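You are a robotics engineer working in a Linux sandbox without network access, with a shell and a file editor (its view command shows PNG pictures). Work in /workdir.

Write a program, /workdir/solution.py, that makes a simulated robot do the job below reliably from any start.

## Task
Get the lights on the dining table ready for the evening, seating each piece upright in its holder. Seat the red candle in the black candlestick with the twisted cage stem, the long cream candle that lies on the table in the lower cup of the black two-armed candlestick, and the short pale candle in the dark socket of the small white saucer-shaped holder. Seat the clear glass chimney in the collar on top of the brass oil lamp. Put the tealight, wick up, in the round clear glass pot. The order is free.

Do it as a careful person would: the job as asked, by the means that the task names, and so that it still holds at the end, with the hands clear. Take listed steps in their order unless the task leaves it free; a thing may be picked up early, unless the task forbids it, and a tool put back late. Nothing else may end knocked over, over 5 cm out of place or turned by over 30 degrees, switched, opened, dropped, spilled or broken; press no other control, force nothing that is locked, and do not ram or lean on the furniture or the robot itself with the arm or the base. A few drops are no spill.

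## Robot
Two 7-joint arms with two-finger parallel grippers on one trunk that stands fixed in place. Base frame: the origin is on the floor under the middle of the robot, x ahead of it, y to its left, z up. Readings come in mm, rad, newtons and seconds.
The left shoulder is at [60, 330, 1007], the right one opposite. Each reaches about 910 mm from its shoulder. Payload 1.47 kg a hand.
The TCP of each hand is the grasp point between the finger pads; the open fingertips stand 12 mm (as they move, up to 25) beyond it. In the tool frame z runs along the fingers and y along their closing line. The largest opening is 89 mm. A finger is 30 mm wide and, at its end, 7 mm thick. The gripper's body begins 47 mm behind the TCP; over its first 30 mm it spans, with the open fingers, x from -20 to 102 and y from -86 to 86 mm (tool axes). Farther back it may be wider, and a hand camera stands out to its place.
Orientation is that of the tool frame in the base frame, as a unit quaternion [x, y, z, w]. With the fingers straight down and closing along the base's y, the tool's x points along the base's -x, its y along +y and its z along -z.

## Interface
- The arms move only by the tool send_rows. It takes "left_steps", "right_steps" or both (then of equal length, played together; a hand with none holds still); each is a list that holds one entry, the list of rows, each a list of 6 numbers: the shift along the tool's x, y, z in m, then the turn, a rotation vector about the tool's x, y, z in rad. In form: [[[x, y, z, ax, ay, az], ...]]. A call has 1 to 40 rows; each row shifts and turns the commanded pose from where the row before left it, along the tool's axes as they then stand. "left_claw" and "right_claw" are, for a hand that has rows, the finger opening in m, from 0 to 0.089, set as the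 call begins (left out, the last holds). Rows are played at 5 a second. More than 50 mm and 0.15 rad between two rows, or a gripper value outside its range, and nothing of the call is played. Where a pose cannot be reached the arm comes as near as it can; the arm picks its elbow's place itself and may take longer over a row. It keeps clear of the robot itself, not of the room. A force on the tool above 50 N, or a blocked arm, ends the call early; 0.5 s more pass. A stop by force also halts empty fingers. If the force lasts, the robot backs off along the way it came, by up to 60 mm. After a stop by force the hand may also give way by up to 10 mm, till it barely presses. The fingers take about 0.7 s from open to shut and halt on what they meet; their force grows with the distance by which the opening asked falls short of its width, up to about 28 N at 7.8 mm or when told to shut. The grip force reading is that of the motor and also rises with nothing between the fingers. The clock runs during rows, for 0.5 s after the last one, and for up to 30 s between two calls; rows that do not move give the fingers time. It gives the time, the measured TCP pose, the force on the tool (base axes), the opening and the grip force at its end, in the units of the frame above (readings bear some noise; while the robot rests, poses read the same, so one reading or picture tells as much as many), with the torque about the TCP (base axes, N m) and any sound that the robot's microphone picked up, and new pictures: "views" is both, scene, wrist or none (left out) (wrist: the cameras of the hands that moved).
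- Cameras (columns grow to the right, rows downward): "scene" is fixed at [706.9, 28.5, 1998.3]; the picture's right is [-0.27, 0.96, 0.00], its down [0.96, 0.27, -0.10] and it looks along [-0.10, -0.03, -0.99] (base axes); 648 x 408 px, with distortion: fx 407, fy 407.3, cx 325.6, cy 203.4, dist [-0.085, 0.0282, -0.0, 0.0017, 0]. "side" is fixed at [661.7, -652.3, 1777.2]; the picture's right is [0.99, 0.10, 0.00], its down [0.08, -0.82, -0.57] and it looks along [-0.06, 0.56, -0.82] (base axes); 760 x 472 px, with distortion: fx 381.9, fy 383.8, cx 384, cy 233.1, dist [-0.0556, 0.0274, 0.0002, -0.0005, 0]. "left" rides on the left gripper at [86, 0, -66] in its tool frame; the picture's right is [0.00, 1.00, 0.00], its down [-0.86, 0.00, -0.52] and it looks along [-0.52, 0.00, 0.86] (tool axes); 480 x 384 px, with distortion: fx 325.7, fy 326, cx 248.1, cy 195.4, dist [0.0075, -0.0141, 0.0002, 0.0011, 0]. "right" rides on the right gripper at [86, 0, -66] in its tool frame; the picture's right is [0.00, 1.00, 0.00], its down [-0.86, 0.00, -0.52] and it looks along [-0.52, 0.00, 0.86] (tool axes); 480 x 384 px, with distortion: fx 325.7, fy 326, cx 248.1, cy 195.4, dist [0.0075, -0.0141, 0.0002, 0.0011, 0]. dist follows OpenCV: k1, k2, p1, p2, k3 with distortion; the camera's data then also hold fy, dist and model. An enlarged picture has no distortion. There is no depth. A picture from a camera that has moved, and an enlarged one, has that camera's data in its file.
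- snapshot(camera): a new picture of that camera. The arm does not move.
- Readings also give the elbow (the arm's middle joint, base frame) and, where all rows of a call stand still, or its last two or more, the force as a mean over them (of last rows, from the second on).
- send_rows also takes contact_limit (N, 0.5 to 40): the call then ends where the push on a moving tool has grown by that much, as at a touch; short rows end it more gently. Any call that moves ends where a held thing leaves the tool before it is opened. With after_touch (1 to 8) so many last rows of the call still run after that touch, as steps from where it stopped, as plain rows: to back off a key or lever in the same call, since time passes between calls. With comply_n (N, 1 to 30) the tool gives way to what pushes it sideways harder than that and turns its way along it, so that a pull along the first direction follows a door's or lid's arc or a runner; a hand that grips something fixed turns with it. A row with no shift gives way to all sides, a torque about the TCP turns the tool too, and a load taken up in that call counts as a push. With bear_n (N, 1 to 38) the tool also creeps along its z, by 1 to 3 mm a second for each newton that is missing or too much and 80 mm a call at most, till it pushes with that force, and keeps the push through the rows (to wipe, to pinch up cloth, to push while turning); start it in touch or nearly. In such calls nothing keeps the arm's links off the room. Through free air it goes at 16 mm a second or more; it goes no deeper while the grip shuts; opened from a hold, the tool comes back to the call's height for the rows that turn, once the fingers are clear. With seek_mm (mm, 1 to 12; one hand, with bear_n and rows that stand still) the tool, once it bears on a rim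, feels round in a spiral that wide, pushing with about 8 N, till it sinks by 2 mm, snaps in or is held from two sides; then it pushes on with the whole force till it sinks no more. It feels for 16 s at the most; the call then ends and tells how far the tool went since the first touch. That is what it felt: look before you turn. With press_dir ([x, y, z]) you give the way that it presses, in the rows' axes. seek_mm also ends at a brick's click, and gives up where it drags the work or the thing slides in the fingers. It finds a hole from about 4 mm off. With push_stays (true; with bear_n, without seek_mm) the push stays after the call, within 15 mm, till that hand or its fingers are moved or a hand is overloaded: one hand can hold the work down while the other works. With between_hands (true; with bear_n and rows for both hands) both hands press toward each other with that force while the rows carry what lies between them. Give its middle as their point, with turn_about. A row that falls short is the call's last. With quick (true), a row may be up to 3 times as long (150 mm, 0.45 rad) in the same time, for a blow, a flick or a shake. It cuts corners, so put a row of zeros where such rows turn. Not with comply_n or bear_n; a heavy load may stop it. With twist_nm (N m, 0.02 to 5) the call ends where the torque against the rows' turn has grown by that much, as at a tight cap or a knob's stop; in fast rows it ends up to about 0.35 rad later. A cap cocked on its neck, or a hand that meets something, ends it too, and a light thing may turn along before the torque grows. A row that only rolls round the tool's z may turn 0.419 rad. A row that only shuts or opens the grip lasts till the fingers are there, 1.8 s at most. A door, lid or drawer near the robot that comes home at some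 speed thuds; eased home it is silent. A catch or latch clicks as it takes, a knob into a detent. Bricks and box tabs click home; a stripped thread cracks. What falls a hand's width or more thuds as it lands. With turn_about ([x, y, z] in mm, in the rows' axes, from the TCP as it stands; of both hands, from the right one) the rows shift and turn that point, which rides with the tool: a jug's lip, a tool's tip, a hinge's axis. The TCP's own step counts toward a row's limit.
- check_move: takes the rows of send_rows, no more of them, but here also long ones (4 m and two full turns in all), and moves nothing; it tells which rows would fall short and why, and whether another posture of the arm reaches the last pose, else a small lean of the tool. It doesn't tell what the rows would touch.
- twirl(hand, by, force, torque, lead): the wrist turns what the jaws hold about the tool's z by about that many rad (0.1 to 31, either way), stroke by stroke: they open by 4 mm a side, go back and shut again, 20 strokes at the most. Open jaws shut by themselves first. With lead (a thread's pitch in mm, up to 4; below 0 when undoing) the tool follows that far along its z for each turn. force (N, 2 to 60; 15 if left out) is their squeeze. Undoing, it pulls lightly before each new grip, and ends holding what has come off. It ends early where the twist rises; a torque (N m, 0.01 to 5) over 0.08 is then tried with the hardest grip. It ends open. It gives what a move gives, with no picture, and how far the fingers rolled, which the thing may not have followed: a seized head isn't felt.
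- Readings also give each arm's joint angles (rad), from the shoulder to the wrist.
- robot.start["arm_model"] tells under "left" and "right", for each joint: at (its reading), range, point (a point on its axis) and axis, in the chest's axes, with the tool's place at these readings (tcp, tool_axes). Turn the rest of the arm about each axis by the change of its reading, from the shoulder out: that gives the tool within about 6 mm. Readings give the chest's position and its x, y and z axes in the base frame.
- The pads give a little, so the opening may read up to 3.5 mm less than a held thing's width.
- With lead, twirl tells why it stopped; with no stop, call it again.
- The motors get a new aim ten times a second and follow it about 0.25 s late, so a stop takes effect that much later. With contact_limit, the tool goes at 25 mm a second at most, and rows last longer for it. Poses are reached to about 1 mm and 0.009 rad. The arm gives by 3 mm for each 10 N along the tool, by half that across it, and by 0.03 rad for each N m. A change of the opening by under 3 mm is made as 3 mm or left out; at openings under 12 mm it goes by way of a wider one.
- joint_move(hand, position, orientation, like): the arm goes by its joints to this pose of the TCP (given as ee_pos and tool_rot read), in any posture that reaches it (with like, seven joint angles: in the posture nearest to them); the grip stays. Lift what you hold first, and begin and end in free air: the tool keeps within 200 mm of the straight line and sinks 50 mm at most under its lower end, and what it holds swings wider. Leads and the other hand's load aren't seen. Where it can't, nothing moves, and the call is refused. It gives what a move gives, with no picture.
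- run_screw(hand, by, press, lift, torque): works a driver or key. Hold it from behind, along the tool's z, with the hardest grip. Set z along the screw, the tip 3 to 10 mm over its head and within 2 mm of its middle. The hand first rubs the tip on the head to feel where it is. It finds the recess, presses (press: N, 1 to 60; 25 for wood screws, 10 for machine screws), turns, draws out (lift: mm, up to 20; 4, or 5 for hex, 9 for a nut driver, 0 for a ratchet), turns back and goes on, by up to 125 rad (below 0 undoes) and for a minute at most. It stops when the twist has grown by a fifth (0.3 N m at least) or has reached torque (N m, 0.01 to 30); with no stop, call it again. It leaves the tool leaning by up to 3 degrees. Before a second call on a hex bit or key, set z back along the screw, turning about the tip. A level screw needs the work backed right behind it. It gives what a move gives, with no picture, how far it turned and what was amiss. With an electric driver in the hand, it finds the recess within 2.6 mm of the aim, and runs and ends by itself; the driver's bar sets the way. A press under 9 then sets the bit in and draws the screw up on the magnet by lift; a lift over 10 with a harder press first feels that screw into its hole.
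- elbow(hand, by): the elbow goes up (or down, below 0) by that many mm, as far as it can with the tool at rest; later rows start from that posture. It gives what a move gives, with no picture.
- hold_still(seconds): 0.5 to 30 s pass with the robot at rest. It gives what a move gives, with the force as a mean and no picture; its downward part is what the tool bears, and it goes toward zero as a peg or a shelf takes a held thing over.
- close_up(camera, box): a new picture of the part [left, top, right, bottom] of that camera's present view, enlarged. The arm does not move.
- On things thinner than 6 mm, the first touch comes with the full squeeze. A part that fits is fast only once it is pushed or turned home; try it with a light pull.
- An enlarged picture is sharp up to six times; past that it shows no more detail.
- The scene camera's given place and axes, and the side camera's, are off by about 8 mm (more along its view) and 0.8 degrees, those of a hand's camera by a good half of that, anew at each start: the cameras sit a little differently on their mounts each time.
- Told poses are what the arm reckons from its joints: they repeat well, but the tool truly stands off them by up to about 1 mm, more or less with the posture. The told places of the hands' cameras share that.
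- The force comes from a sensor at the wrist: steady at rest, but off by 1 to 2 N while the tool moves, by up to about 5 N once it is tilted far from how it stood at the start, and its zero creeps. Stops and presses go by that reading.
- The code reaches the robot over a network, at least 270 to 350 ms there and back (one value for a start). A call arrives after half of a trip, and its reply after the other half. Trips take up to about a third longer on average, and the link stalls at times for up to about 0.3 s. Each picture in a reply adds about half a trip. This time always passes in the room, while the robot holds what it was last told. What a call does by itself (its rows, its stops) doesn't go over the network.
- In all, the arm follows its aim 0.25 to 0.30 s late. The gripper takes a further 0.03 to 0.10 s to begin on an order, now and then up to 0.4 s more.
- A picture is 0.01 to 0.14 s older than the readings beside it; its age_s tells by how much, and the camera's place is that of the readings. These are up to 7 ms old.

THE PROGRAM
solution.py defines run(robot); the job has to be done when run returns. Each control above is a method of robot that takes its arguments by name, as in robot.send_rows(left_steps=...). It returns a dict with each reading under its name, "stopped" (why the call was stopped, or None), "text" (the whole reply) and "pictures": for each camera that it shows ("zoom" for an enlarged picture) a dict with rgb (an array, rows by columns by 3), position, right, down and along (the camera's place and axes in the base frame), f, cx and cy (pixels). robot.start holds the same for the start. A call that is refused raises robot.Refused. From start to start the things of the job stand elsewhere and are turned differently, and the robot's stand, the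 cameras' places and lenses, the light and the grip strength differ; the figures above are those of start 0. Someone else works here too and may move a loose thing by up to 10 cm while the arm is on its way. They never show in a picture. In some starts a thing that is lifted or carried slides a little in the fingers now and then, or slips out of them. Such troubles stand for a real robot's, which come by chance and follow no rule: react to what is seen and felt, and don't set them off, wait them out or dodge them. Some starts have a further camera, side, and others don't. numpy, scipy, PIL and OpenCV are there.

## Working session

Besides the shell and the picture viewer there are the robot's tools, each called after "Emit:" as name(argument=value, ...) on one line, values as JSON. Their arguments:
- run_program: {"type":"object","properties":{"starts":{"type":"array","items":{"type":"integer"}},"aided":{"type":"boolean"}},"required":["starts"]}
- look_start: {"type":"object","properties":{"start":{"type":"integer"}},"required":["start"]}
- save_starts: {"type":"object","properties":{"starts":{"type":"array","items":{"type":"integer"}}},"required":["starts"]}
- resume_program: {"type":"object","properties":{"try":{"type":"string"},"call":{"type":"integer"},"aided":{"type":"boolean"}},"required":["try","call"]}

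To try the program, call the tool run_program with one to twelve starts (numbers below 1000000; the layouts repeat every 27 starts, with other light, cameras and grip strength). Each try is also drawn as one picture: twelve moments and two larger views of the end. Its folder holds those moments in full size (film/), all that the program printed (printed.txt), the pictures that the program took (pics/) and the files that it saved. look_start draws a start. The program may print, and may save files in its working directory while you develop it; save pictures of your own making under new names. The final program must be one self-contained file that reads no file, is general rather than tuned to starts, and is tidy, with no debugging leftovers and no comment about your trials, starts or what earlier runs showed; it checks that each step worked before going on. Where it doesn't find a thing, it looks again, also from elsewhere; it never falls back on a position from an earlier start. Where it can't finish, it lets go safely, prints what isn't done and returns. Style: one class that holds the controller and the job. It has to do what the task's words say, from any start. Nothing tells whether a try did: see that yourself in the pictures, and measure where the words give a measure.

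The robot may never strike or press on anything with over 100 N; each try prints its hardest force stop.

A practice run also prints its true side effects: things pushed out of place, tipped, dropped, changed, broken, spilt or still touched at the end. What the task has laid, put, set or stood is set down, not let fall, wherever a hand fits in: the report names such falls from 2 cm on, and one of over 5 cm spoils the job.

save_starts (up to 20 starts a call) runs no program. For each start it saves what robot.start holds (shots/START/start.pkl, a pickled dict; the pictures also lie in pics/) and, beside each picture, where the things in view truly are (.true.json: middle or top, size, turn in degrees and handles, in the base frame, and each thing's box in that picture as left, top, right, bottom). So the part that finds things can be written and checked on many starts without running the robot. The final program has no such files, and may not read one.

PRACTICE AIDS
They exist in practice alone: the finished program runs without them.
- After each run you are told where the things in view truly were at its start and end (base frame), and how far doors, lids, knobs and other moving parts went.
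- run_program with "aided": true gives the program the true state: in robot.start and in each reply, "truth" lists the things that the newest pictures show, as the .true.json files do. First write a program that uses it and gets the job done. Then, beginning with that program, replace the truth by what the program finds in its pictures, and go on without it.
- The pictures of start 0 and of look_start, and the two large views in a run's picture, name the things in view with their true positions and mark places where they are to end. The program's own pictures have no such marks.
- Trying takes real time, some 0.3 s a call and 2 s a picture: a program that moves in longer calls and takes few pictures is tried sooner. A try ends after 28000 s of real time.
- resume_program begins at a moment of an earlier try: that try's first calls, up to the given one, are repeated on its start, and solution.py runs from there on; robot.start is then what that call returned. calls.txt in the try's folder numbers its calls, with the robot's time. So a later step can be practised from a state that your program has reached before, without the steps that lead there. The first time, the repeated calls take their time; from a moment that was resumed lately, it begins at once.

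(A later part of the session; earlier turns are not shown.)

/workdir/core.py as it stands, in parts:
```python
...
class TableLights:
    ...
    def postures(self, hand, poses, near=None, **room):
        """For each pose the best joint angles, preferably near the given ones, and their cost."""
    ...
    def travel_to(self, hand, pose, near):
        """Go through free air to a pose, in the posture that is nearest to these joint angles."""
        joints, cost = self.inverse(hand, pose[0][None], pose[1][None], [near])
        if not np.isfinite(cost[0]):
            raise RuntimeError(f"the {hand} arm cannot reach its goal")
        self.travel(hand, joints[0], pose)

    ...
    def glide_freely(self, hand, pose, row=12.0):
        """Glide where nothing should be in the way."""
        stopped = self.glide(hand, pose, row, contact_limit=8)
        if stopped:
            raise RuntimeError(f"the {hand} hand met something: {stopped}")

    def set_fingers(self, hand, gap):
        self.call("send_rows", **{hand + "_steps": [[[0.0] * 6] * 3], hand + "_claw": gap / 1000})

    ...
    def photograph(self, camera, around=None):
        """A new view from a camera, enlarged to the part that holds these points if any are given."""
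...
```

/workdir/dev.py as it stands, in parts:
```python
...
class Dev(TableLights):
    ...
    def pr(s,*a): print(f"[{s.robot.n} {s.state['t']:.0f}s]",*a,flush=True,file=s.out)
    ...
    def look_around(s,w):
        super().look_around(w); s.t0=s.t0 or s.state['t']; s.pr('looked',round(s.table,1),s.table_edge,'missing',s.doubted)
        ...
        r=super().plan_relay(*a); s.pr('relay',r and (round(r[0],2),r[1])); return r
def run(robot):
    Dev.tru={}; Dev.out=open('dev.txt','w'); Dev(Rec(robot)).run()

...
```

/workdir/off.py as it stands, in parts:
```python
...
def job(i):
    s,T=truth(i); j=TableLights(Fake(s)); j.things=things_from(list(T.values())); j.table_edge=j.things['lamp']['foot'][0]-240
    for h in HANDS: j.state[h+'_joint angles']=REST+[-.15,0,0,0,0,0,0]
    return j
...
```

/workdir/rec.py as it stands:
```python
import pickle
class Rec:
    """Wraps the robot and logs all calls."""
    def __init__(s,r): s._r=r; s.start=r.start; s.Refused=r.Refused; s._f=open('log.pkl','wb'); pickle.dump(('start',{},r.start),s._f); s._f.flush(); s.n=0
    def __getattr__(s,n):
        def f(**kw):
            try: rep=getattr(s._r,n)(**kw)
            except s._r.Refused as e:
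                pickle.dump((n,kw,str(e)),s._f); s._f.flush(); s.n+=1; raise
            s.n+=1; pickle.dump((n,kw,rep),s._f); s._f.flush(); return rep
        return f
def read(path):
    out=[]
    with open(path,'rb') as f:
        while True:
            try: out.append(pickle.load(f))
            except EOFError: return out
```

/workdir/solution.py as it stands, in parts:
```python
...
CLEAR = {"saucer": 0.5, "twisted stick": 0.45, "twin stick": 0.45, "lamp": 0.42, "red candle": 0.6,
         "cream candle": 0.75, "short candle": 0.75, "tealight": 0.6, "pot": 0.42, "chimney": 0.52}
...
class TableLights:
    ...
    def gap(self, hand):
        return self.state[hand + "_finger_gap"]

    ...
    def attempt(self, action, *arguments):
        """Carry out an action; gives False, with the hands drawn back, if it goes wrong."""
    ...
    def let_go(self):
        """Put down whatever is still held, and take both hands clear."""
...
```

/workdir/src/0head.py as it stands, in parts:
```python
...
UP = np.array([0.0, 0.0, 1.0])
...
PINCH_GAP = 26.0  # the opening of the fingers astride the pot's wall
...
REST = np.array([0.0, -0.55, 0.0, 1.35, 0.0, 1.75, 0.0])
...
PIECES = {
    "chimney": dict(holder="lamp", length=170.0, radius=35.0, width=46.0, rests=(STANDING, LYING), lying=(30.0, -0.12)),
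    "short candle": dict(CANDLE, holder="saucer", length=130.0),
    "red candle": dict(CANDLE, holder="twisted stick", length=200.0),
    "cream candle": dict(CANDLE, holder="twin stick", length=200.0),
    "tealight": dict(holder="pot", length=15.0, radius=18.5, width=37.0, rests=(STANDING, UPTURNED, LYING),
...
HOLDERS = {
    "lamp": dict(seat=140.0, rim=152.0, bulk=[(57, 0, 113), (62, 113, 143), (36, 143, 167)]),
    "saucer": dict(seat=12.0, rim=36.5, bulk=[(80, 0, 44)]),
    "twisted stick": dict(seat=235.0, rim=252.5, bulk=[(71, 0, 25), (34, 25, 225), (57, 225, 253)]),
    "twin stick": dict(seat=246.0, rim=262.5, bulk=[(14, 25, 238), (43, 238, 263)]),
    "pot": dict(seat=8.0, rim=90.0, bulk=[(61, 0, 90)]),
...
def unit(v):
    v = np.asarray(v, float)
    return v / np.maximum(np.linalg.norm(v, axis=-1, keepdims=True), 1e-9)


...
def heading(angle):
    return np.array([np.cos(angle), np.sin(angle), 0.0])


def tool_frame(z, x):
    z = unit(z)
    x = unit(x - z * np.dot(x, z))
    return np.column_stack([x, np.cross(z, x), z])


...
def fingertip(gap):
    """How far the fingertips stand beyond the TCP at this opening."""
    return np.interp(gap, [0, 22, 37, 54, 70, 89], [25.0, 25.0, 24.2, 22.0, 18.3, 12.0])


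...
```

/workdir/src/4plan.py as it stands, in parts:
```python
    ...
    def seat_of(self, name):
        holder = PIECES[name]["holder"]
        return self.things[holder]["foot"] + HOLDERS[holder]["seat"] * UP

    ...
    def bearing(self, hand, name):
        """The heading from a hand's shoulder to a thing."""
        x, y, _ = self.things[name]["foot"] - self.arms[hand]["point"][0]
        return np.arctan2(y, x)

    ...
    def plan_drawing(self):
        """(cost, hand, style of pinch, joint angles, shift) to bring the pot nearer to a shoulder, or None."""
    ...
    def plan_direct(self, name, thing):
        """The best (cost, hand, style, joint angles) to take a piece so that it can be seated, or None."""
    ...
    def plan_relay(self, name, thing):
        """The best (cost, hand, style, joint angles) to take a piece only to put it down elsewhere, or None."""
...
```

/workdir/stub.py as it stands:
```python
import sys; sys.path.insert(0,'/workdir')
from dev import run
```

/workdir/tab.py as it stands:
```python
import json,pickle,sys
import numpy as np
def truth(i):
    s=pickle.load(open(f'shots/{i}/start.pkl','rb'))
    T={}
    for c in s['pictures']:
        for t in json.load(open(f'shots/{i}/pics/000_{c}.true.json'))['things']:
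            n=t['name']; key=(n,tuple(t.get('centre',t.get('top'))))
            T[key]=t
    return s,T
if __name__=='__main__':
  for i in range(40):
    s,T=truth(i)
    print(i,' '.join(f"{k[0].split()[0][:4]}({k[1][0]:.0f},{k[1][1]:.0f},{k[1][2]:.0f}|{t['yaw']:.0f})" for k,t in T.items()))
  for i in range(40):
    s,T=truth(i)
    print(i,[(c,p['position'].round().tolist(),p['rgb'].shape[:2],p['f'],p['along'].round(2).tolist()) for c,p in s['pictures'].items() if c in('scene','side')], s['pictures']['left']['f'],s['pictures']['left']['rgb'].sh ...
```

```bash
cd /workdir && cat > t29.py <<'EOF'
from off import *
np.set_printoptions(precision=1,suppress=True,linewidth=200)
def prep(i):
    j=job(i); j.table_edge=j.things['lamp']['foot'][0]-232
    for t in j.things.values(): t.setdefault('way',UP)
    for n in list(PIECES)[:4]: j.things[n]=dict(foot=j.seat_of(n),axis=UP.copy(),way=UP)
    return j
def say(j,tag):
    t=time.time(); n='tealight'; sh=j.arms['right']['point'][0]; d=lambda m:round(np.linalg.norm((j.things[m]['foot']-sh)[:2]))
    p=j.plan_direct(n,j.things[n]); r=None if p else j.plan_relay(n,j.things[n]); o=f"{tag} pot {d('pot')} tea {d(n)} "+(f"direct {p[0]:.1f} {p[1]} {np.degrees(p[2][0]):.0f}" if p else f"relay {r[0]:.1f}" if r else 'none')
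    if not(p or r):
        q=j.plan_drawing()
        if q:
            j.things['pot']['foot']=j.things['pot']['foot']+q[4]; p=j.plan_direct(n,j.things[n]); r=None if p else j.plan_relay(n,j.things[n])
            o+=f" | draw {q[0]:.1f} {np.degrees(q[2][0]):.0f} {q[2][1]} {np.degrees(q[2][2]):.0f} {q[4]} -> "+(f"direct {p[0]:.1f} {np.degrees(p[2][0]):.0f}" if p else f"relay {r[0]:.1f}" if r else 'none')
        else: o+=' | no draw'
    print(o,f"{time.time()-t:.0f}s",flush=True)
if sys.argv[1]=='a':
    for i in range(27): say(prep(i),i)
else:
    for i in (15,2,13,22):
      for dist in (870,880,890,905,920,930):
        j=prep(i); sh=j.arms['right']['point'][0]; f=j.things['pot']['foot']; f[:2]=sh[:2]+unit((f-sh)[:2])*dist; say(j,i)
EOF
(OMP_NUM_THREADS=1 python3 t29.py a > a.txt &) ; OMP_NUM_THREADS=1 timeout 560 python3 t29.py b; cat a.txt
```

```text
15 pot 870 tea 596 direct 5.1 right 44 1s
15 pot 880 tea 596 direct 6.5 right 40 1s
15 pot 890 tea 596 none | draw 1.1 -7 -1 30 [-37.7  -5.1  -0. ] -> direct 4.1 44 6s
15 pot 905 tea 596 none | draw 1.4 36 1 30 [-37.7  -5.1  -0. ] -> direct 4.9 44 6s
15 pot 920 tea 596 none | draw 2.9 36 1 30 [-37.7  -5.1  -0. ] -> direct 6.8 40 6s
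15 pot 930 tea 596 none | no draw 5s
2 pot 870 tea 541 direct 5.1 right 44 1s
2 pot 880 tea 541 direct 6.5 right 40 1s
2 pot 890 tea 541 none | draw 1.1 -16 -1 30 [-38.    1.2  -0. ] -> direct 4.1 44 10s
2 pot 905 tea 541 none | draw 1.4 -31 -1 30 [-38.    1.2  -0. ] -> direct 4.8 44 10s
2 pot 920 tea 541 none | draw 2.8 -31 -1 30 [-38.    1.2  -0. ] -> direct 6.7 40 9s
2 pot 930 tea 541 none | no draw 8s
13 pot 870 tea 566 direct 5.0 right 44 1s
13 pot 880 tea 566 direct 6.5 right 40 1s
13 pot 890 tea 566 none | draw 1.1 -18 -1 30 [-37.9   2.5  -0. ] -> direct 4.1 44 7s
13 pot 905 tea 566 none | draw 1.4 -32 -1 30 [-37.9   2.5  -0. ] -> direct 4.8 44 6s
13 pot 920 tea 566 none | draw 2.8 -32 -1 30 [-37.9   2.5  -0. ] -> direct 6.7 40 6s
13 pot 930 tea 566 none | no draw 5s
22 pot 870 tea 553 direct 5.1 right 44 1s
22 pot 880 tea 553 direct 6.6 right 40 1s
22 pot 890 tea 553 none | draw 1.1 25 1 30 [-37.4  -6.7  -0. ] -> direct 4.1 44 9s
22 pot 905 tea 553 none | draw 1.3 39 1 30 [-37.4  -6.7  -0. ] -> direct 4.8 44 9s
22 pot 920 tea 553 none | draw 2.8 39 1 30 [-37.4  -6.7  -0. ] -> direct 6.8 40 8s
22 pot 930 tea 553 none | no draw 7s
0 pot 804 tea 714 direct 2.0 right 60 1s
1 pot 815 tea 515 direct 2.7 right 52 1s
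2 pot 741 tea 541 direct 1.2 right 68 1s
3 pot 809 tea 797 direct 3.9 right 52 1s
4 pot 762 tea 755 direct 1.2 right 68 1s
5 pot 801 tea 655 direct 1.9 right 60 1s
6 pot 747 tea 758 direct 1.2 right 68 1s
7 pot 835 tea 732 direct 2.9 right 52 1s
8 pot 724 tea 804 direct 2.3 right 60 1s
9 pot 584 tea 593 direct 1.2 right 68 1s
10 pot 828 tea 758 direct 2.7 right 52 1s
11 pot 815 tea 580 direct 2.7 right 52 1s
12 pot 791 tea 601 direct 1.8 right 60 1s
13 pot 813 tea 566 direct 2.6 right 52 1s
14 pot 783 tea 838 direct 2.8 right 52 1s
15 pot 895 tea 596 none | draw 1.2 36 1 30 [-37.7  -5.1  -0. ] -> direct 4.2 44 6s
16 pot 773 tea 635 direct 1.7 right 60 1s
17 pot 778 tea 637 direct 1.7 right 60 1s
18 pot 749 tea 497 direct 1.2 right 68 1s
19 pot 764 tea 571 direct 1.3 right 68 1s
20 pot 804 tea 628 direct 2.1 right 60 1s
21 pot 785 tea 540 direct 1.8 right 60 1s
22 pot 865 tea 553 direct 4.6 right 44 1s
23 pot 772 tea 565 direct 1.7 right 68 1s
24 pot 808 tea 530 direct 2.3 right 60 1s
25 pot 851 tea 737 direct 4.1 right 44 1s
26 pot 599 tea 711 direct 3.0 right 78 1s
```

```bash
cd /workdir && python3 - <<'EOF'
s=open('dev.py').read()
s=s.replace('''def run(robot):
    Dev.tru={}; Dev.out=open('dev.txt','w'); globals()''','''class Tea(Dev):
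    """Only the tealight's part of the job."""
    def shift(s,hand,legs,*a,**k):
        r=super().shift(hand,legs,*a,**k)
        if 'pot' in s.handled and not s.held[hand] and 'tealight' not in s.handled: s.pr('   shift',s.gap(hand),s.state[hand+'_contact_force'],s.tru.get('pot'))
        return r
    def release(s,hand,thing):
        s.pr(' release, true',s.tru.get('tealight')); super().release(hand,thing)
    def run(s):
        s.look_around(CLEAR)
        for _ in range(12):
            if 'tealight' not in s.seated: s.attempt(s.step,'tealight')
        s.let_go(); print(s.seated)
class Tea40(Tea):
    def grasp_styles(s,n,t): return super().grasp_styles(n,t)[-1:]
def run(robot):
    Dev.tru={}; Dev.out=open('dev.txt','w'); globals()''')
open('dev.py','w').write(s)
EOF
echo Tea > mode.txt; cp stub.py solution.py
```

```text
(no output)
```

Emit:
run_program(starts=[123,42,69], aided=true)

```text
start 123: the program ran to its end; ended at 235 s after 118 calls; force stops 0; side effects: glass pot was pushed out of place; picture: runs/026_start123/film.png
truly, at the start (base frame, mm): spare candle middle [580.0, -120.0, 770.0], turned -180.0 degrees; twisted candlestick socket top [860.0, 200.0, 995.0], turned -180.0 degrees; spare candle middle [660.0, -200.0, 770.0], turned -180.0 degrees; twin candlestick low socket top [834.0, 18.0, 1006.0], turned 180.0 degrees; candle middle [590.0, 245.0, 770.0], turned -180.0 degrees; chamberstick socket top [710.0, 140.0, 772.0], turned 120.0 degrees; lamp chimney middle [588.0, 71.0, 845.0], turned -171.0 degrees; lamp gallery top [740.0, -100.0, 900.0], turned 180.0 degrees; tealight middle [646.0, -440.0, 767.0], turned 7.0 degrees; glass pot top [947.0, -209.0, 768.0], turned -4.0 degrees
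truly, at the end (base frame, mm): spare candle middle [580.0, -120.0, 770.0], turned -180.0 degrees; twisted candlestick socket top [860.0, 200.0, 995.0], turned -180.0 degrees; spare candle middle [660.0, -200.0, 770.0], turned -180.0 degrees; twin candlestick low socket top [834.0, 18.0, 1006.0], turned 180.0 degrees; candle middle [590.0, 245.0, 770.0], turned -180.0 degrees; chamberstick socket top [710.0, 140.0, 772.0], turned 120.0 degrees; lamp chimney middle [588.0, 71.0, 845.0], turned -171.0 degrees; lamp gallery top [740.0, -100.0, 900.0], turned 180.0 degrees; tealight middle [900.0, -213.0, 775.0], turned 27.0 degrees; glass pot top [892.0, -217.0, 768.0], turned -25.0 degrees
truly, parts that move: lamp wick wheel turns from 0 (shut) to 90 (open) degrees: 0 at the start, 0 to 0 on the way, 0 at the end
Setback: the pot is no longer where it was
{'tealight'}

start 42: the program ran to its end; ended at 166 s after 77 calls; force stops 0; side effects: glass pot was pushed out of place; picture: runs/026_start42/film.png
truly, at the start (base frame, mm): spare candle middle [580.0, -120.0, 770.0], turned 180.0 degrees; twisted candlestick socket top [860.0, 200.0, 995.0], turned 180.0 degrees; spare candle middle [660.0, -200.0, 770.0], turned 180.0 degrees; twin candlestick low socket top [834.0, 18.0, 1006.0], turned 180.0 degrees; candle middle [590.0, 245.0, 770.0], turned 180.0 degrees; chamberstick socket top [710.0, 140.0, 772.0], turned 120.0 degrees; lamp chimney middle [588.0, 71.0, 845.0], turned -171.0 degrees; lamp gallery top [740.0, -100.0, 900.0], turned 180.0 degrees; tealight middle [646.0, -440.0, 767.0], turned 7.0 degrees; glass pot top [947.0, -209.0, 768.0], turned -5.0 degrees
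truly, at the end (base frame, mm): spare candle middle [580.0, -120.0, 770.0], turned 180.0 degrees; twisted candlestick socket top [860.0, 200.0, 995.0], turned 180.0 degrees; spare candle middle [660.0, -200.0, 770.0], turned 180.0 degrees; twin candlestick low socket top [834.0, 18.0, 1006.0], turned 180.0 degrees; candle middle [590.0, 245.0, 770.0], turned 180.0 degrees; chamberstick socket top [710.0, 140.0, 772.0], turned 120.0 degrees; lamp chimney middle [588.0, 71.0, 845.0], turned -171.0 degrees; lamp gallery top [740.0, -100.0, 900.0], turned 180.0 degrees; tealight middle [902.0, -210.0, 775.0], turned 28.0 degrees; glass pot top [894.0, -217.0, 768.0], turned -21.0 degrees
truly, parts that move: lamp wick wheel turns from 0 (shut) to 90 (open) degrees: 0 at the start, 0 to 0 on the way, 0 at the end
{'tealight'}

start 69: the program ran to its end; ended at 173 s after 79 calls; force stops 0; side effects: none; picture: runs/026_start69/film.png
truly, at the start (base frame, mm): spare candle middle [580.0, -120.0, 770.0], turned 180.0 degrees; twisted candlestick socket top [860.0, 200.0, 995.0], turned 180.0 degrees; spare candle middle [660.0, -200.0, 770.0], turned 180.0 degrees; twin candlestick low socket top [834.0, 18.0, 1006.0], turned 180.0 degrees; candle middle [590.0, 245.0, 770.0], turned 180.0 degrees; chamberstick socket top [710.0, 140.0, 772.0], turned 120.0 degrees; lamp chimney middle [588.0, 71.0, 845.0], turned -171.0 degrees; lamp gallery top [740.0, -100.0, 900.0], turned 180.0 degrees; tealight middle [646.0, -440.0, 767.0], turned 7.0 degrees; glass pot top [947.0, -209.0, 768.0], turned -5.0 degrees
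truly, at the end (base frame, mm): spare candle middle [580.0, -120.0, 770.0], turned 180.0 degrees; twisted candlestick socket top [860.0, 200.0, 995.0], turned 180.0 degrees; spare candle middle [660.0, -200.0, 770.0], turned 180.0 degrees; twin candlestick low socket top [834.0, 18.0, 1006.0], turned 180.0 degrees; candle middle [590.0, 245.0, 770.0], turned 180.0 degrees; chamberstick socket top [710.0, 140.0, 772.0], turned 120.0 degrees; lamp chimney middle [588.0, 71.0, 845.0], turned -171.0 degrees; lamp gallery top [740.0, -100.0, 900.0], turned 180.0 degrees; tealight middle [921.0, -217.0, 775.0], turned 15.0 degrees; glass pot top [912.0, -220.0, 768.0], turned -6.0 degrees
truly, parts that move: lamp wick wheel turns from 0 (shut) to 90 (open) degrees: 0 at the start, 0 to 0 on the way, 0 at the end
{'tealight'}
```

```bash
cd /workdir && for s in 123 42 69; do echo "== $s"; cut -c1-170 runs/026_start$s/dev.txt; done
```

```text
== 123
[30 49s] looked 759.5 516.0 missing set()
[32 49s] direct tealight None
[32 49s] direct tealight None
[32 49s] relay None
[38 93s]  relocate pot False [0.59 0.71] (array([-0.3,  0.8, -0.5]), 0)
[40 101s]   TRUTH moved pot [ 947. -209.  768.] [ 931. -215.  770.] 0 -22.0
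[41 105s]   TRUTH moved pot [ 931. -215.  770.] [ 893. -219.  774.] 0 -22.0
[41 105s]    shift 3.6 [-0.6, 2.4, -2.4] (array([ 893., -219.,  774.]), 0, -22.0)
[42 106s]   TRUTH moved pot [ 893. -219.  774.] [ 893. -218.  769.] 0 -22.0
[42 106s]    shift 3.6 [-0.7, 2.5, -0.9] (array([ 893., -218.,  769.]), 0, -22.0)
[44 111s]    shift 26.0 [-0.4, 2.3, 0.0] (array([ 892., -217.,  768.]), 0, -25.0)
[47 111s] !! tealight the pot is no longer where it was
[48 117s]    shift 26.0 [-0.5, 2.2, 0.0] (array([ 892., -217.,  768.]), 0, -25.0)
[77 165s] looked 759.5 516.0 missing set()
[79 165s] direct tealight (np.float64(3.24), 'right')
[79 165s] take tealight right 52.0 5 -15.0 [-0.06  0.52 -0.07  2.28  0.18 -0.32 -0.04]
[84 178s]  relocate tealight False [0.98 1.53] (array([-0.2, -0.4, -0. ]), 0)
[85 183s]   TRUTH moved tealight [ 646. -440.  767.] [ 593. -426.  767.] 0 6.0
[85 183s]    shift 53.5 [-0.3, 0.1, 2.1] (array([ 892., -217.,  768.]), 0, -25.0)
[86 183s]  relocate tealight True [0.99 0.53] (array([ 4.3,  0.1, -0. ]), 0)
[86 183s]  took False 53.5
[90 188s] direct tealight (np.float64(3.28), 'right')
[90 188s] take tealight right 52.0 5 -15.0 [-0.03  0.43 -0.09  2.46  0.15 -0.41  0.  ]
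[96 195s]  relocate tealight False [0.98 1.53] (array([ 0. ,  0.4, -0. ]), 0)
[97 200s]    shift 53.5 [-0.5, 0.5, 2.5] (array([ 892., -217.,  768.]), 0, -25.0)
[98 200s]  relocate tealight False [1. 1.] (array([ 0.4, -0.2, -0. ]), 0)
[99 202s]    shift 53.5 [-0.6, 0.0, 2.1] (array([ 892., -217.,  768.]), 0, -25.0)
[100 204s]    shift 53.5 [-0.8, 0.4, 2.2] (array([ 892., -217.,  768.]), 0, -25.0)
[102 208s]  took True 36.3
[107 212s]  relocate pot False [0.79 1.28] (array([-0.2,  1.2, -0.5]), 0)
[109 217s]  relocate pot False [0.73 0.39] (array([-1.1,  0.8, -0.5]), 0)
[111 225s]   stopped send_rows stopped in row 23 (right hand): the force on the tool changed by as much as
[111 225s]  lower 33.7 [0.2, 0.3, 1.9]
[112 226s]  release, true (array([ 901., -216.,  812.]), 0, 29.0)
[113 228s]   TRUTH moved tealight [ 901. -216.  812.] [ 900. -213.  775.] 0 27.0
[117 231s]  in_holder tealight True 1.0 1.0 [ 8.72  3.27 -1.12] [-0.01 -0.  ] (array([ 900., -213.,  775.]), 0, 27.0)
== 42
[30 49s] looked 759.9 516.0 missing set()
[32 49s] direct tealight None
[32 49s] direct tealight None
[32 49s] relay None
[38 94s]  relocate pot False [0.61 0.63] (array([ 1.9,  0.1, -0.1]), 0)
[40 103s]   TRUTH moved pot [ 947. -209.  768.] [ 934. -216.  770.] 0 -20.0
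[41 106s]   TRUTH moved pot [ 934. -216.  770.] [ 894. -217.  772.] 0 -21.0
[41 106s]    shift 4.1 [0.1, -0.1, -2.5] (array([ 894., -217.,  772.]), 0, -21.0)
[42 108s]    shift 4.1 [0.6, 0.6, 0.5] (array([ 894., -217.,  768.]), 0, -21.0)
[44 113s]    shift 25.9 [0.1, -0.3, -0.2] (array([ 894., -217.,  768.]), 0, -21.0)
[47 113s]  relocate pot True [0.5  0.55] (array([-0.9,  2.7, -0.1]), 0)
[50 118s] direct tealight (np.float64(3.37), 'right')
[50 118s] take tealight right 52.0 5 -15.0 [-0.06  0.52 -0.07  2.27  0.18 -0.32 -0.04]
[55 125s]  relocate tealight False [1.   1.35] (array([ 1.9, -0.9,  0.4]), 0)
[56 129s]    shift 54.0 [0.1, -0.3, 0.3] (array([ 894., -217.,  768.]), 0, -21.0)
[57 129s]  relocate tealight False [1. 1.] (array([ 2. , -1.1,  0.4]), 0)
[58 132s]    shift 54.0 [-0.1, 0.0, 0.5] (array([ 894., -217.,  768.]), 0, -21.0)
[59 134s]    shift 54.0 [-0.1, -0.5, 0.3] (array([ 894., -217.,  768.]), 0, -21.0)
[61 138s]  took True 36.3
[66 142s]  relocate pot False [0.73 1.75] (array([ 2.3,  1. , -0.1]), 0)
[68 147s]  relocate pot False [0.67 0.39] (array([ 1.5,  0.9, -0.1]), 0)
[70 155s]   stopped send_rows stopped in row 23 (right hand): the force on the tool changed by as much as
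[70 155s]  lower 34.2 [0.6, -0.4, 0.7]
[71 157s]  release, true (array([ 904., -214.,  811.]), 1, 29.0)
[72 159s]   TRUTH moved tealight [ 904. -214.  811.] [ 902. -210.  775.] 0 28.0
[76 162s]  in_holder tealight True 1.0 1.0 [8.45 5.6  1.13] [0.01 0.02] (array([ 902., -210.,  775.]), 0, 28.0)
== 69
[30 51s] looked 761.6 518.0 missing set()
[32 51s] direct tealight None
[32 51s] direct tealight None
[32 51s] relay None
[38 94s]  relocate pot False [0.68 1.9 ] (array([1.4, 1. , 1.6]), 0)
[40 103s]   TRUTH moved pot [ 947. -209.  768.] [ 948. -213.  769.] 0 -7.0
[41 106s]   TRUTH moved pot [ 948. -213.  769.] [ 911. -218.  774.] 0 -7.0
[41 106s]    shift 2.9 [-0.3, 1.1, -2.6] (array([ 911., -218.,  774.]), 0, -7.0)
[42 108s]   TRUTH moved pot [ 911. -218.  774.] [ 912. -219.  768.] 0 -7.0
[42 108s]    shift 2.9 [-0.7, 0.5, -2.4] (array([ 912., -219.,  768.]), 0, -7.0)
[44 113s]    shift 25.9 [-0.7, 0.6, 0.0] (array([ 912., -220.,  768.]), 0, -7.0)
[47 113s]  relocate pot False [0.64 1.86] (array([1.3, 1.5, 1.6]), 0)
[51 120s] direct tealight (np.float64(4.37), 'right')
[51 120s] take tealight right 44.0 7 -15.0 [-0.13  0.57  0.01  2.33  0.21 -0.57 -0.08]
[57 129s]  relocate tealight False [0.98 1.82] (array([0.3, 1.4, 2.1]), 0)
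[58 134s]    shift 54.0 [-0.5, 0.3, -0.2] (array([ 912., -220.,  768.]), 0, -7.0)
[59 134s]  relocate tealight False [1. 1.] (array([ 0.7, -0.4,  2.1]), 0)
[60 137s]    shift 54.0 [-0.3, 0.3, -0.1] (array([ 912., -220.,  768.]), 0, -7.0)
[61 139s]    shift 54.0 [-0.4, 0.4, -0.2] (array([ 912., -220.,  768.]), 0, -7.0)
[63 143s]  took True 36.4
[68 147s]  relocate pot False [0.68 2.07] (array([1.2, 1.9, 1.6]), 0)
[70 154s]  relocate pot False [0.74 0.51] (array([1.1, 1.6, 1.6]), 0)
[72 162s]   stopped send_rows stopped in row 22 (right hand): the force on the tool changed by as much as
[72 162s]  lower 36.6 [-0.6, 0.8, 0.9]
[73 163s]  release, true (array([ 922., -218.,  813.]), 1, 21.0)
[74 165s]   TRUTH moved tealight [ 922. -218.  813.] [ 921. -217.  775.] 0 15.0
[78 168s]  in_holder tealight True 0.92 2.9 [ 9.05  2.98 -1.94] [ 0.01 -0.05] (array([ 921., -217.,  775.]), 0, 15.0)
```

```bash
cd /workdir && python3 - <<'EOF'
s=open('dev.py').read()
s=s.replace('''class Tea40(Tea):''','''class Pinch(Dev):
    def pinch(self, angle, side, lean, ahead=5, deep=18):
        way, outward = heading(angle), heading(angle + side * np.pi / 2)
        wall = unit(UP + 0.135 * outward)
        axes = tool_frame(np.cos(lean) * way - np.sin(lean) * wall, wall)
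        corner = self.things["pot"]["foot"] + HOLDERS["pot"]["rim"] * UP + 57.5 * outward - deep * wall + ahead * way
        return corner - axes @ [-15, 0, fingertip(0)], axes
    def run(s):
        s.look_around(CLEAR); h='right'; s.set_fingers(h,PINCH_GAP); rng=np.random.default_rng(int(s.tru['pot'][0][1])%100)
        for lean,deep,ahead in [(30,18,5),(30,18,12),(30,18,18),(30,12,5),(30,12,12),(40,14,0),(40,14,6),(40,14,12)]:
          for side in (1,-1,1):
            p0,_,y0=s.tru['pot']; s.things['pot']['foot'][:2]=p0[:2]
            st=(s.bearing(h,'pot')+side*rng.uniform(0,.5),side,np.radians(lean),ahead,deep); tcp,axes=s.pinch(*st)
            j,c=s.postures(h,[(tcp,axes)],REST,gap=26,load=None,skip='pot',touch='pot')
            if not np.isfinite(c[0]): s.pr('no',st); continue
            try:
                s.travel_to(h,(tcp+60*UP,axes),j[0]); s.glide_freely(h,(tcp,axes),row=5); s.photograph('scene'); s.set_fingers(h,0); s.photograph('scene')
                p1,tl,y1=s.tru['pot']; way=heading(st[0]); out=heading(st[0]+side*np.pi/2)
                s.pr(f"lean {lean} deep {deep} ahead {ahead} side {side:2} facet {(np.degrees(st[0])+side*90-y0)%90:3.0f} -> along {(p1-p0)@way:5.1f} out {(p1-p0)@out:5.1f} up {(p1-p0)[2]} yaw {side*((y1-y0+180)%360-180):4.0f} tilt {tl} gap {s.gap(h)}")
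                s.set_fingers(h,PINCH_GAP); s.shift(h,[(60*UP,12)]); s.photograph('scene')
            except RuntimeError as e: s.pr(e); s.shift(h,[(60*UP,12)])
class Tea40(Tea):''')
open('dev.py','w').write(s)
EOF
echo Pinch > mode.txt
```

```text
(no output)
```

Emit:
run_program(starts=[22,25], aided=true)

```text
start 22: the program ran to its end; ended at 354 s after 211 calls; force stops 0; side effects: glass pot was pushed out of place; picture: runs/027_start22/film.png
truly, at the start (base frame, mm): spare candle middle [630.0, 30.0, 770.0], turned -180.0 degrees; twisted candlestick socket top [910.0, 350.0, 995.0], turned -180.0 degrees; spare candle middle [710.0, -50.0, 770.0], turned -180.0 degrees; twin candlestick low socket top [884.0, 168.0, 1006.0], turned 180.0 degrees; candle middle [640.0, 395.0, 770.0], turned -180.0 degrees; chamberstick socket top [760.0, 290.0, 772.0], turned 120.0 degrees; lamp chimney middle [760.0, 168.0, 845.0], turned 170.0 degrees; lamp gallery top [790.0, 50.0, 900.0], turned 180.0 degrees; tealight middle [613.0, -307.0, 767.0], turned 140.0 degrees; glass pot top [911.0, -177.0, 768.0], turned 139.0 degrees
truly, at the end (base frame, mm): spare candle middle [630.0, 30.0, 770.0], turned -180.0 degrees; twisted candlestick socket top [910.0, 350.0, 995.0], turned -180.0 degrees; spare candle middle [710.0, -50.0, 770.0], turned -180.0 degrees; twin candlestick low socket top [884.0, 168.0, 1006.0], turned 180.0 degrees; candle middle [640.0, 395.0, 770.0], turned -180.0 degrees; chamberstick socket top [760.0, 290.0, 772.0], turned 120.0 degrees; lamp chimney middle [760.0, 168.0, 845.0], turned 170.0 degrees; lamp gallery top [790.0, 50.0, 900.0], turned 180.0 degrees; tealight middle [613.0, -307.0,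 767.0], turned 140.0 degrees; glass pot top [923.0, -83.0, 768.0], turned 161.0 degrees; glass pot middle [923.0, -83.0, 805.0], turned 161.0 degrees; oil lamp middle [790.0, 50.0, 841.0], turned 180.0 degrees; lamp wick wheel middle [790.0, 102.0, 888.0], turned to 0.0 degrees (shut 0.0, open 90.0); twin candlestick middle [922.0, 135.0, 985.0], turned 180.0 degrees; enamel chamberstick middle [748.0, 290.0, 782.0], turned -180.0 degrees; twisted candlestick middle [910.0, 350.0, 886.0], turned -180.0 degrees
truly, parts that move: lamp wick wheel turns from 0 (shut) to 90 (open) degrees: 0 at the start, 0 to 0 on the way, 0 at the end

start 25: the program ran to its end; ended at 344 s after 190 calls; force stops 0; side effects: glass pot was pushed out of place; picture: runs/027_start25/film.png
truly, at the start (base frame, mm): spare candle middle [630.0, 30.0, 770.0], turned 180.0 degrees; twisted candlestick socket top [910.0, 350.0, 995.0], turned 180.0 degrees; spare candle middle [710.0, -50.0, 770.0], turned 180.0 degrees; twin candlestick low socket top [884.0, 167.0, 1006.0], turned 180.0 degrees; candle middle [640.0, 395.0, 770.0], turned 180.0 degrees; chamberstick socket top [760.0, 290.0, 772.0], turned 120.0 degrees; lamp chimney middle [604.0, 190.0, 845.0], turned -67.0 degrees; lamp gallery top [790.0, 50.0, 900.0], turned 180.0 degrees; tealight middle [760.0, -100.0, 767.0], turned 137.0 degrees; glass pot top [910.0, -293.0, 768.0], turned -125.0 degrees
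truly, at the end (base frame, mm): spare candle middle [630.0, 30.0, 770.0], turned 180.0 degrees; twisted candlestick socket top [910.0, 350.0, 995.0], turned 180.0 degrees; spare candle middle [710.0, -50.0, 770.0], turned 180.0 degrees; twin candlestick low socket top [884.0, 167.0, 1006.0], turned 180.0 degrees; candle middle [640.0, 395.0, 770.0], turned 180.0 degrees; chamberstick socket top [760.0, 290.0, 772.0], turned 120.0 degrees; lamp chimney middle [604.0, 190.0, 845.0], turned -67.0 degrees; lamp gallery top [790.0, 50.0, 900.0], turned 180.0 degrees; tealight middle [760.0, -100.0, 767.0], turned 137.0 degrees; glass pot top [963.0, -252.0, 768.0], turned -104.0 degrees; glass pot middle [963.0, -252.0, 805.0], turned -104.0 degrees; tall candlestick middle [1088.0, -640.0, 1056.0], turned 179.0 degrees; oil lamp middle [790.0, 50.0, 841.0], turned 180.0 degrees; bamboo table mat middle [1276.0, -483.0, 762.0], turned -179.0 degrees; lamp wick wheel middle [790.0, 102.0, 888.0], turned to 0.0 degrees (shut 0.0, open 90.0); twin candlestick middle [922.0, 135.0, 985.0], turned 180.0 degrees
truly, parts that move: lamp wick wheel turns from 0 (shut) to 90 (open) degrees: 0 at the start, 0 to 0 on the way, 0 at the end
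```

```bash
cd /workdir && cat runs/027_start2*/dev.txt | grep -v "TRUTH\|looked" | cut -d' ' -f3- | sort -s -k2,2n -k4,4n -k6,6n
```

```text
no (np.float64(0.28061389557551875), 1, np.float64(0.6981317007977318), 6, 14)
no (np.float64(0.5986337925522074), 1, np.float64(0.6981317007977318), 12, 14)
no (np.float64(0.39804212678516837), 1, np.float64(0.6981317007977318), 6, 14)
no (np.float64(0.19360377192197242), 1, np.float64(0.6981317007977318), 6, 14)
no (np.float64(0.16605543973309522), 1, np.float64(0.6981317007977318), 12, 14)
no (np.float64(-0.22032037933234244), -1, np.float64(0.6981317007977318), 12, 14)
no (np.float64(0.10792042678486463), 1, np.float64(0.6981317007977318), 12, 14)
lean 30 deep 12 ahead 5 side  1 facet  64 -> along   4.0 out   5.9 up 1.0 yaw    4 tilt 0 gap 2.4
lean 30 deep 12 ahead 5 side -1 facet  35 -> along  -0.0 out   1.0 up 0.0 yaw   -0 tilt 0 gap 10.0
lean 30 deep 12 ahead 5 side  1 facet  57 -> along  -2.3 out   7.5 up 1.0 yaw   -3 tilt 0 gap 2.4
lean 30 deep 12 ahead 5 side  1 facet  47 -> along  14.6 out   7.1 up 1.0 yaw   16 tilt 0 gap 2.9
lean 30 deep 12 ahead 5 side -1 facet   8 -> along   0.1 out   1.0 up 1.0 yaw   -0 tilt 0 gap 10.4
lean 30 deep 12 ahead 5 side  1 facet  25 -> along  -4.1 out   4.9 up 1.0 yaw   -5 tilt 0 gap 2.5
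lean 30 deep 12 ahead 12 side  1 facet  52 -> along  -7.1 out   8.1 up 1.0 yaw   -7 tilt 0 gap 2.4
lean 30 deep 12 ahead 12 side -1 facet  45 -> along  11.0 out   3.2 up 1.0 yaw   15 tilt 0 gap 2.8
lean 30 deep 12 ahead 12 side  1 facet  80 -> along  18.2 out   7.7 up 0.0 yaw   20 tilt 0 gap 2.8
lean 30 deep 12 ahead 12 side  1 facet  29 -> along   0.2 out   6.1 up 1.0 yaw    0 tilt 0 gap 2.5
lean 30 deep 12 ahead 12 side -1 facet  10 -> along  16.6 out   2.6 up 1.0 yaw   20 tilt 0 gap 2.5
lean 30 deep 12 ahead 12 side  1 facet  55 -> along   8.9 out   1.3 up 3.0 yaw   13 tilt 0 gap 7.2
lean 30 deep 18 ahead 5 side  1 facet  71 -> along   3.0 out   5.2 up 1.0 yaw    2 tilt 0 gap 7.2
lean 30 deep 18 ahead 5 side -1 facet  30 -> along  -6.2 out  -1.2 up 2.0 yaw   -8 tilt 0 gap 12.4
lean 30 deep 18 ahead 5 side  1 facet  46 -> along -11.3 out   8.1 up 0.0 yaw  -14 tilt 0 gap 2.4
lean 30 deep 18 ahead 5 side  1 facet  55 -> along  -0.9 out   0.3 up 2.0 yaw   -1 tilt 0 gap 12.2
lean 30 deep 18 ahead 5 side -1 facet  11 -> along  -2.6 out  -1.1 up 2.0 yaw   -3 tilt 0 gap 13.3
lean 30 deep 18 ahead 5 side  1 facet  57 -> along  -3.1 out   0.4 up 2.0 yaw   -4 tilt 0 gap 13.7
lean 30 deep 18 ahead 12 side  1 facet  59 -> along  -0.2 out   7.3 up 1.0 yaw    0 tilt 0 gap 2.4
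lean 30 deep 18 ahead 12 side -1 facet  38 -> along   5.5 out   3.4 up 0.0 yaw    6 tilt 0 gap 10.8
lean 30 deep 18 ahead 12 side  1 facet  87 -> along   4.0 out   2.1 up 2.0 yaw    5 tilt 0 gap 12.0
lean 30 deep 18 ahead 12 side  1 facet  44 -> along   4.6 out   3.3 up 3.0 yaw    5 tilt 0 gap 8.6
lean 30 deep 18 ahead 12 side -1 facet  22 -> along   6.5 out   4.4 up 1.0 yaw    8 tilt 0 gap 2.5
lean 30 deep 18 ahead 12 side  1 facet  63 -> along   0.9 out   1.8 up 2.0 yaw    0 tilt 0 gap 14.0
lean 30 deep 18 ahead 18 side  1 facet  63 -> along   3.6 out   8.3 up 1.0 yaw    4 tilt 0 gap 2.4
lean 30 deep 18 ahead 18 side -1 facet  48 -> along   9.5 out   5.0 up 1.0 yaw   12 tilt 0 gap 2.4
lean 30 deep 18 ahead 18 side  1 facet  86 -> along  15.4 out   5.6 up 1.0 yaw   15 tilt 0 gap 8.8
lean 30 deep 18 ahead 18 side  1 facet  40 -> along   8.4 out   7.6 up 1.0 yaw   11 tilt 0 gap 2.5
lean 30 deep 18 ahead 18 side -1 facet   6 -> along   9.6 out   2.8 up 0.0 yaw   11 tilt 0 gap 10.8
lean 30 deep 18 ahead 18 side  1 facet  63 -> along   8.4 out   3.7 up 1.0 yaw    7 tilt 0 gap 13.7
lean 40 deep 14 ahead 0 side  1 facet  63 -> along   1.7 out   5.9 up 1.0 yaw    3 tilt 0 gap 2.4
lean 40 deep 14 ahead 0 side -1 facet  34 -> along  -3.0 out   0.0 up 1.0 yaw   -4 tilt 0 gap 10.4
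lean 40 deep 14 ahead 0 side  1 facet  67 -> along   4.5 out   6.6 up 1.0 yaw    7 tilt 0 gap 2.4
lean 40 deep 14 ahead 0 side  1 facet  49 -> along   3.3 out   3.1 up 1.0 yaw    3 tilt 0 gap 8.6
lean 40 deep 14 ahead 0 side -1 facet   2 -> along  -3.1 out   0.3 up 1.0 yaw   -4 tilt 0 gap 11.2
lean 40 deep 14 ahead 0 side  1 facet  50 -> along   6.3 out   3.5 up 1.0 yaw    7 tilt 0 gap 7.9
lean 40 deep 14 ahead 6 side  1 facet  59 -> along  -0.9 out   7.8 up 1.0 yaw   -1 tilt 0 gap 2.4
lean 40 deep 14 ahead 6 side -1 facet  21 -> along  -5.0 out   0.5 up 1.0 yaw   -6 tilt 0 gap 8.0
lean 40 deep 14 ahead 6 side -1 facet  83 -> along  -0.9 out   0.4 up 1.0 yaw   -2 tilt 0 gap 10.4
lean 40 deep 14 ahead 12 side -1 facet  21 -> along   5.0 out  -1.0 up 1.0 yaw    6 tilt 0 gap 9.6
lean 40 deep 14 ahead 12 side  1 facet  65 -> along   3.7 out   6.0 up 1.0 yaw    5 tilt 0 gap 2.4
```

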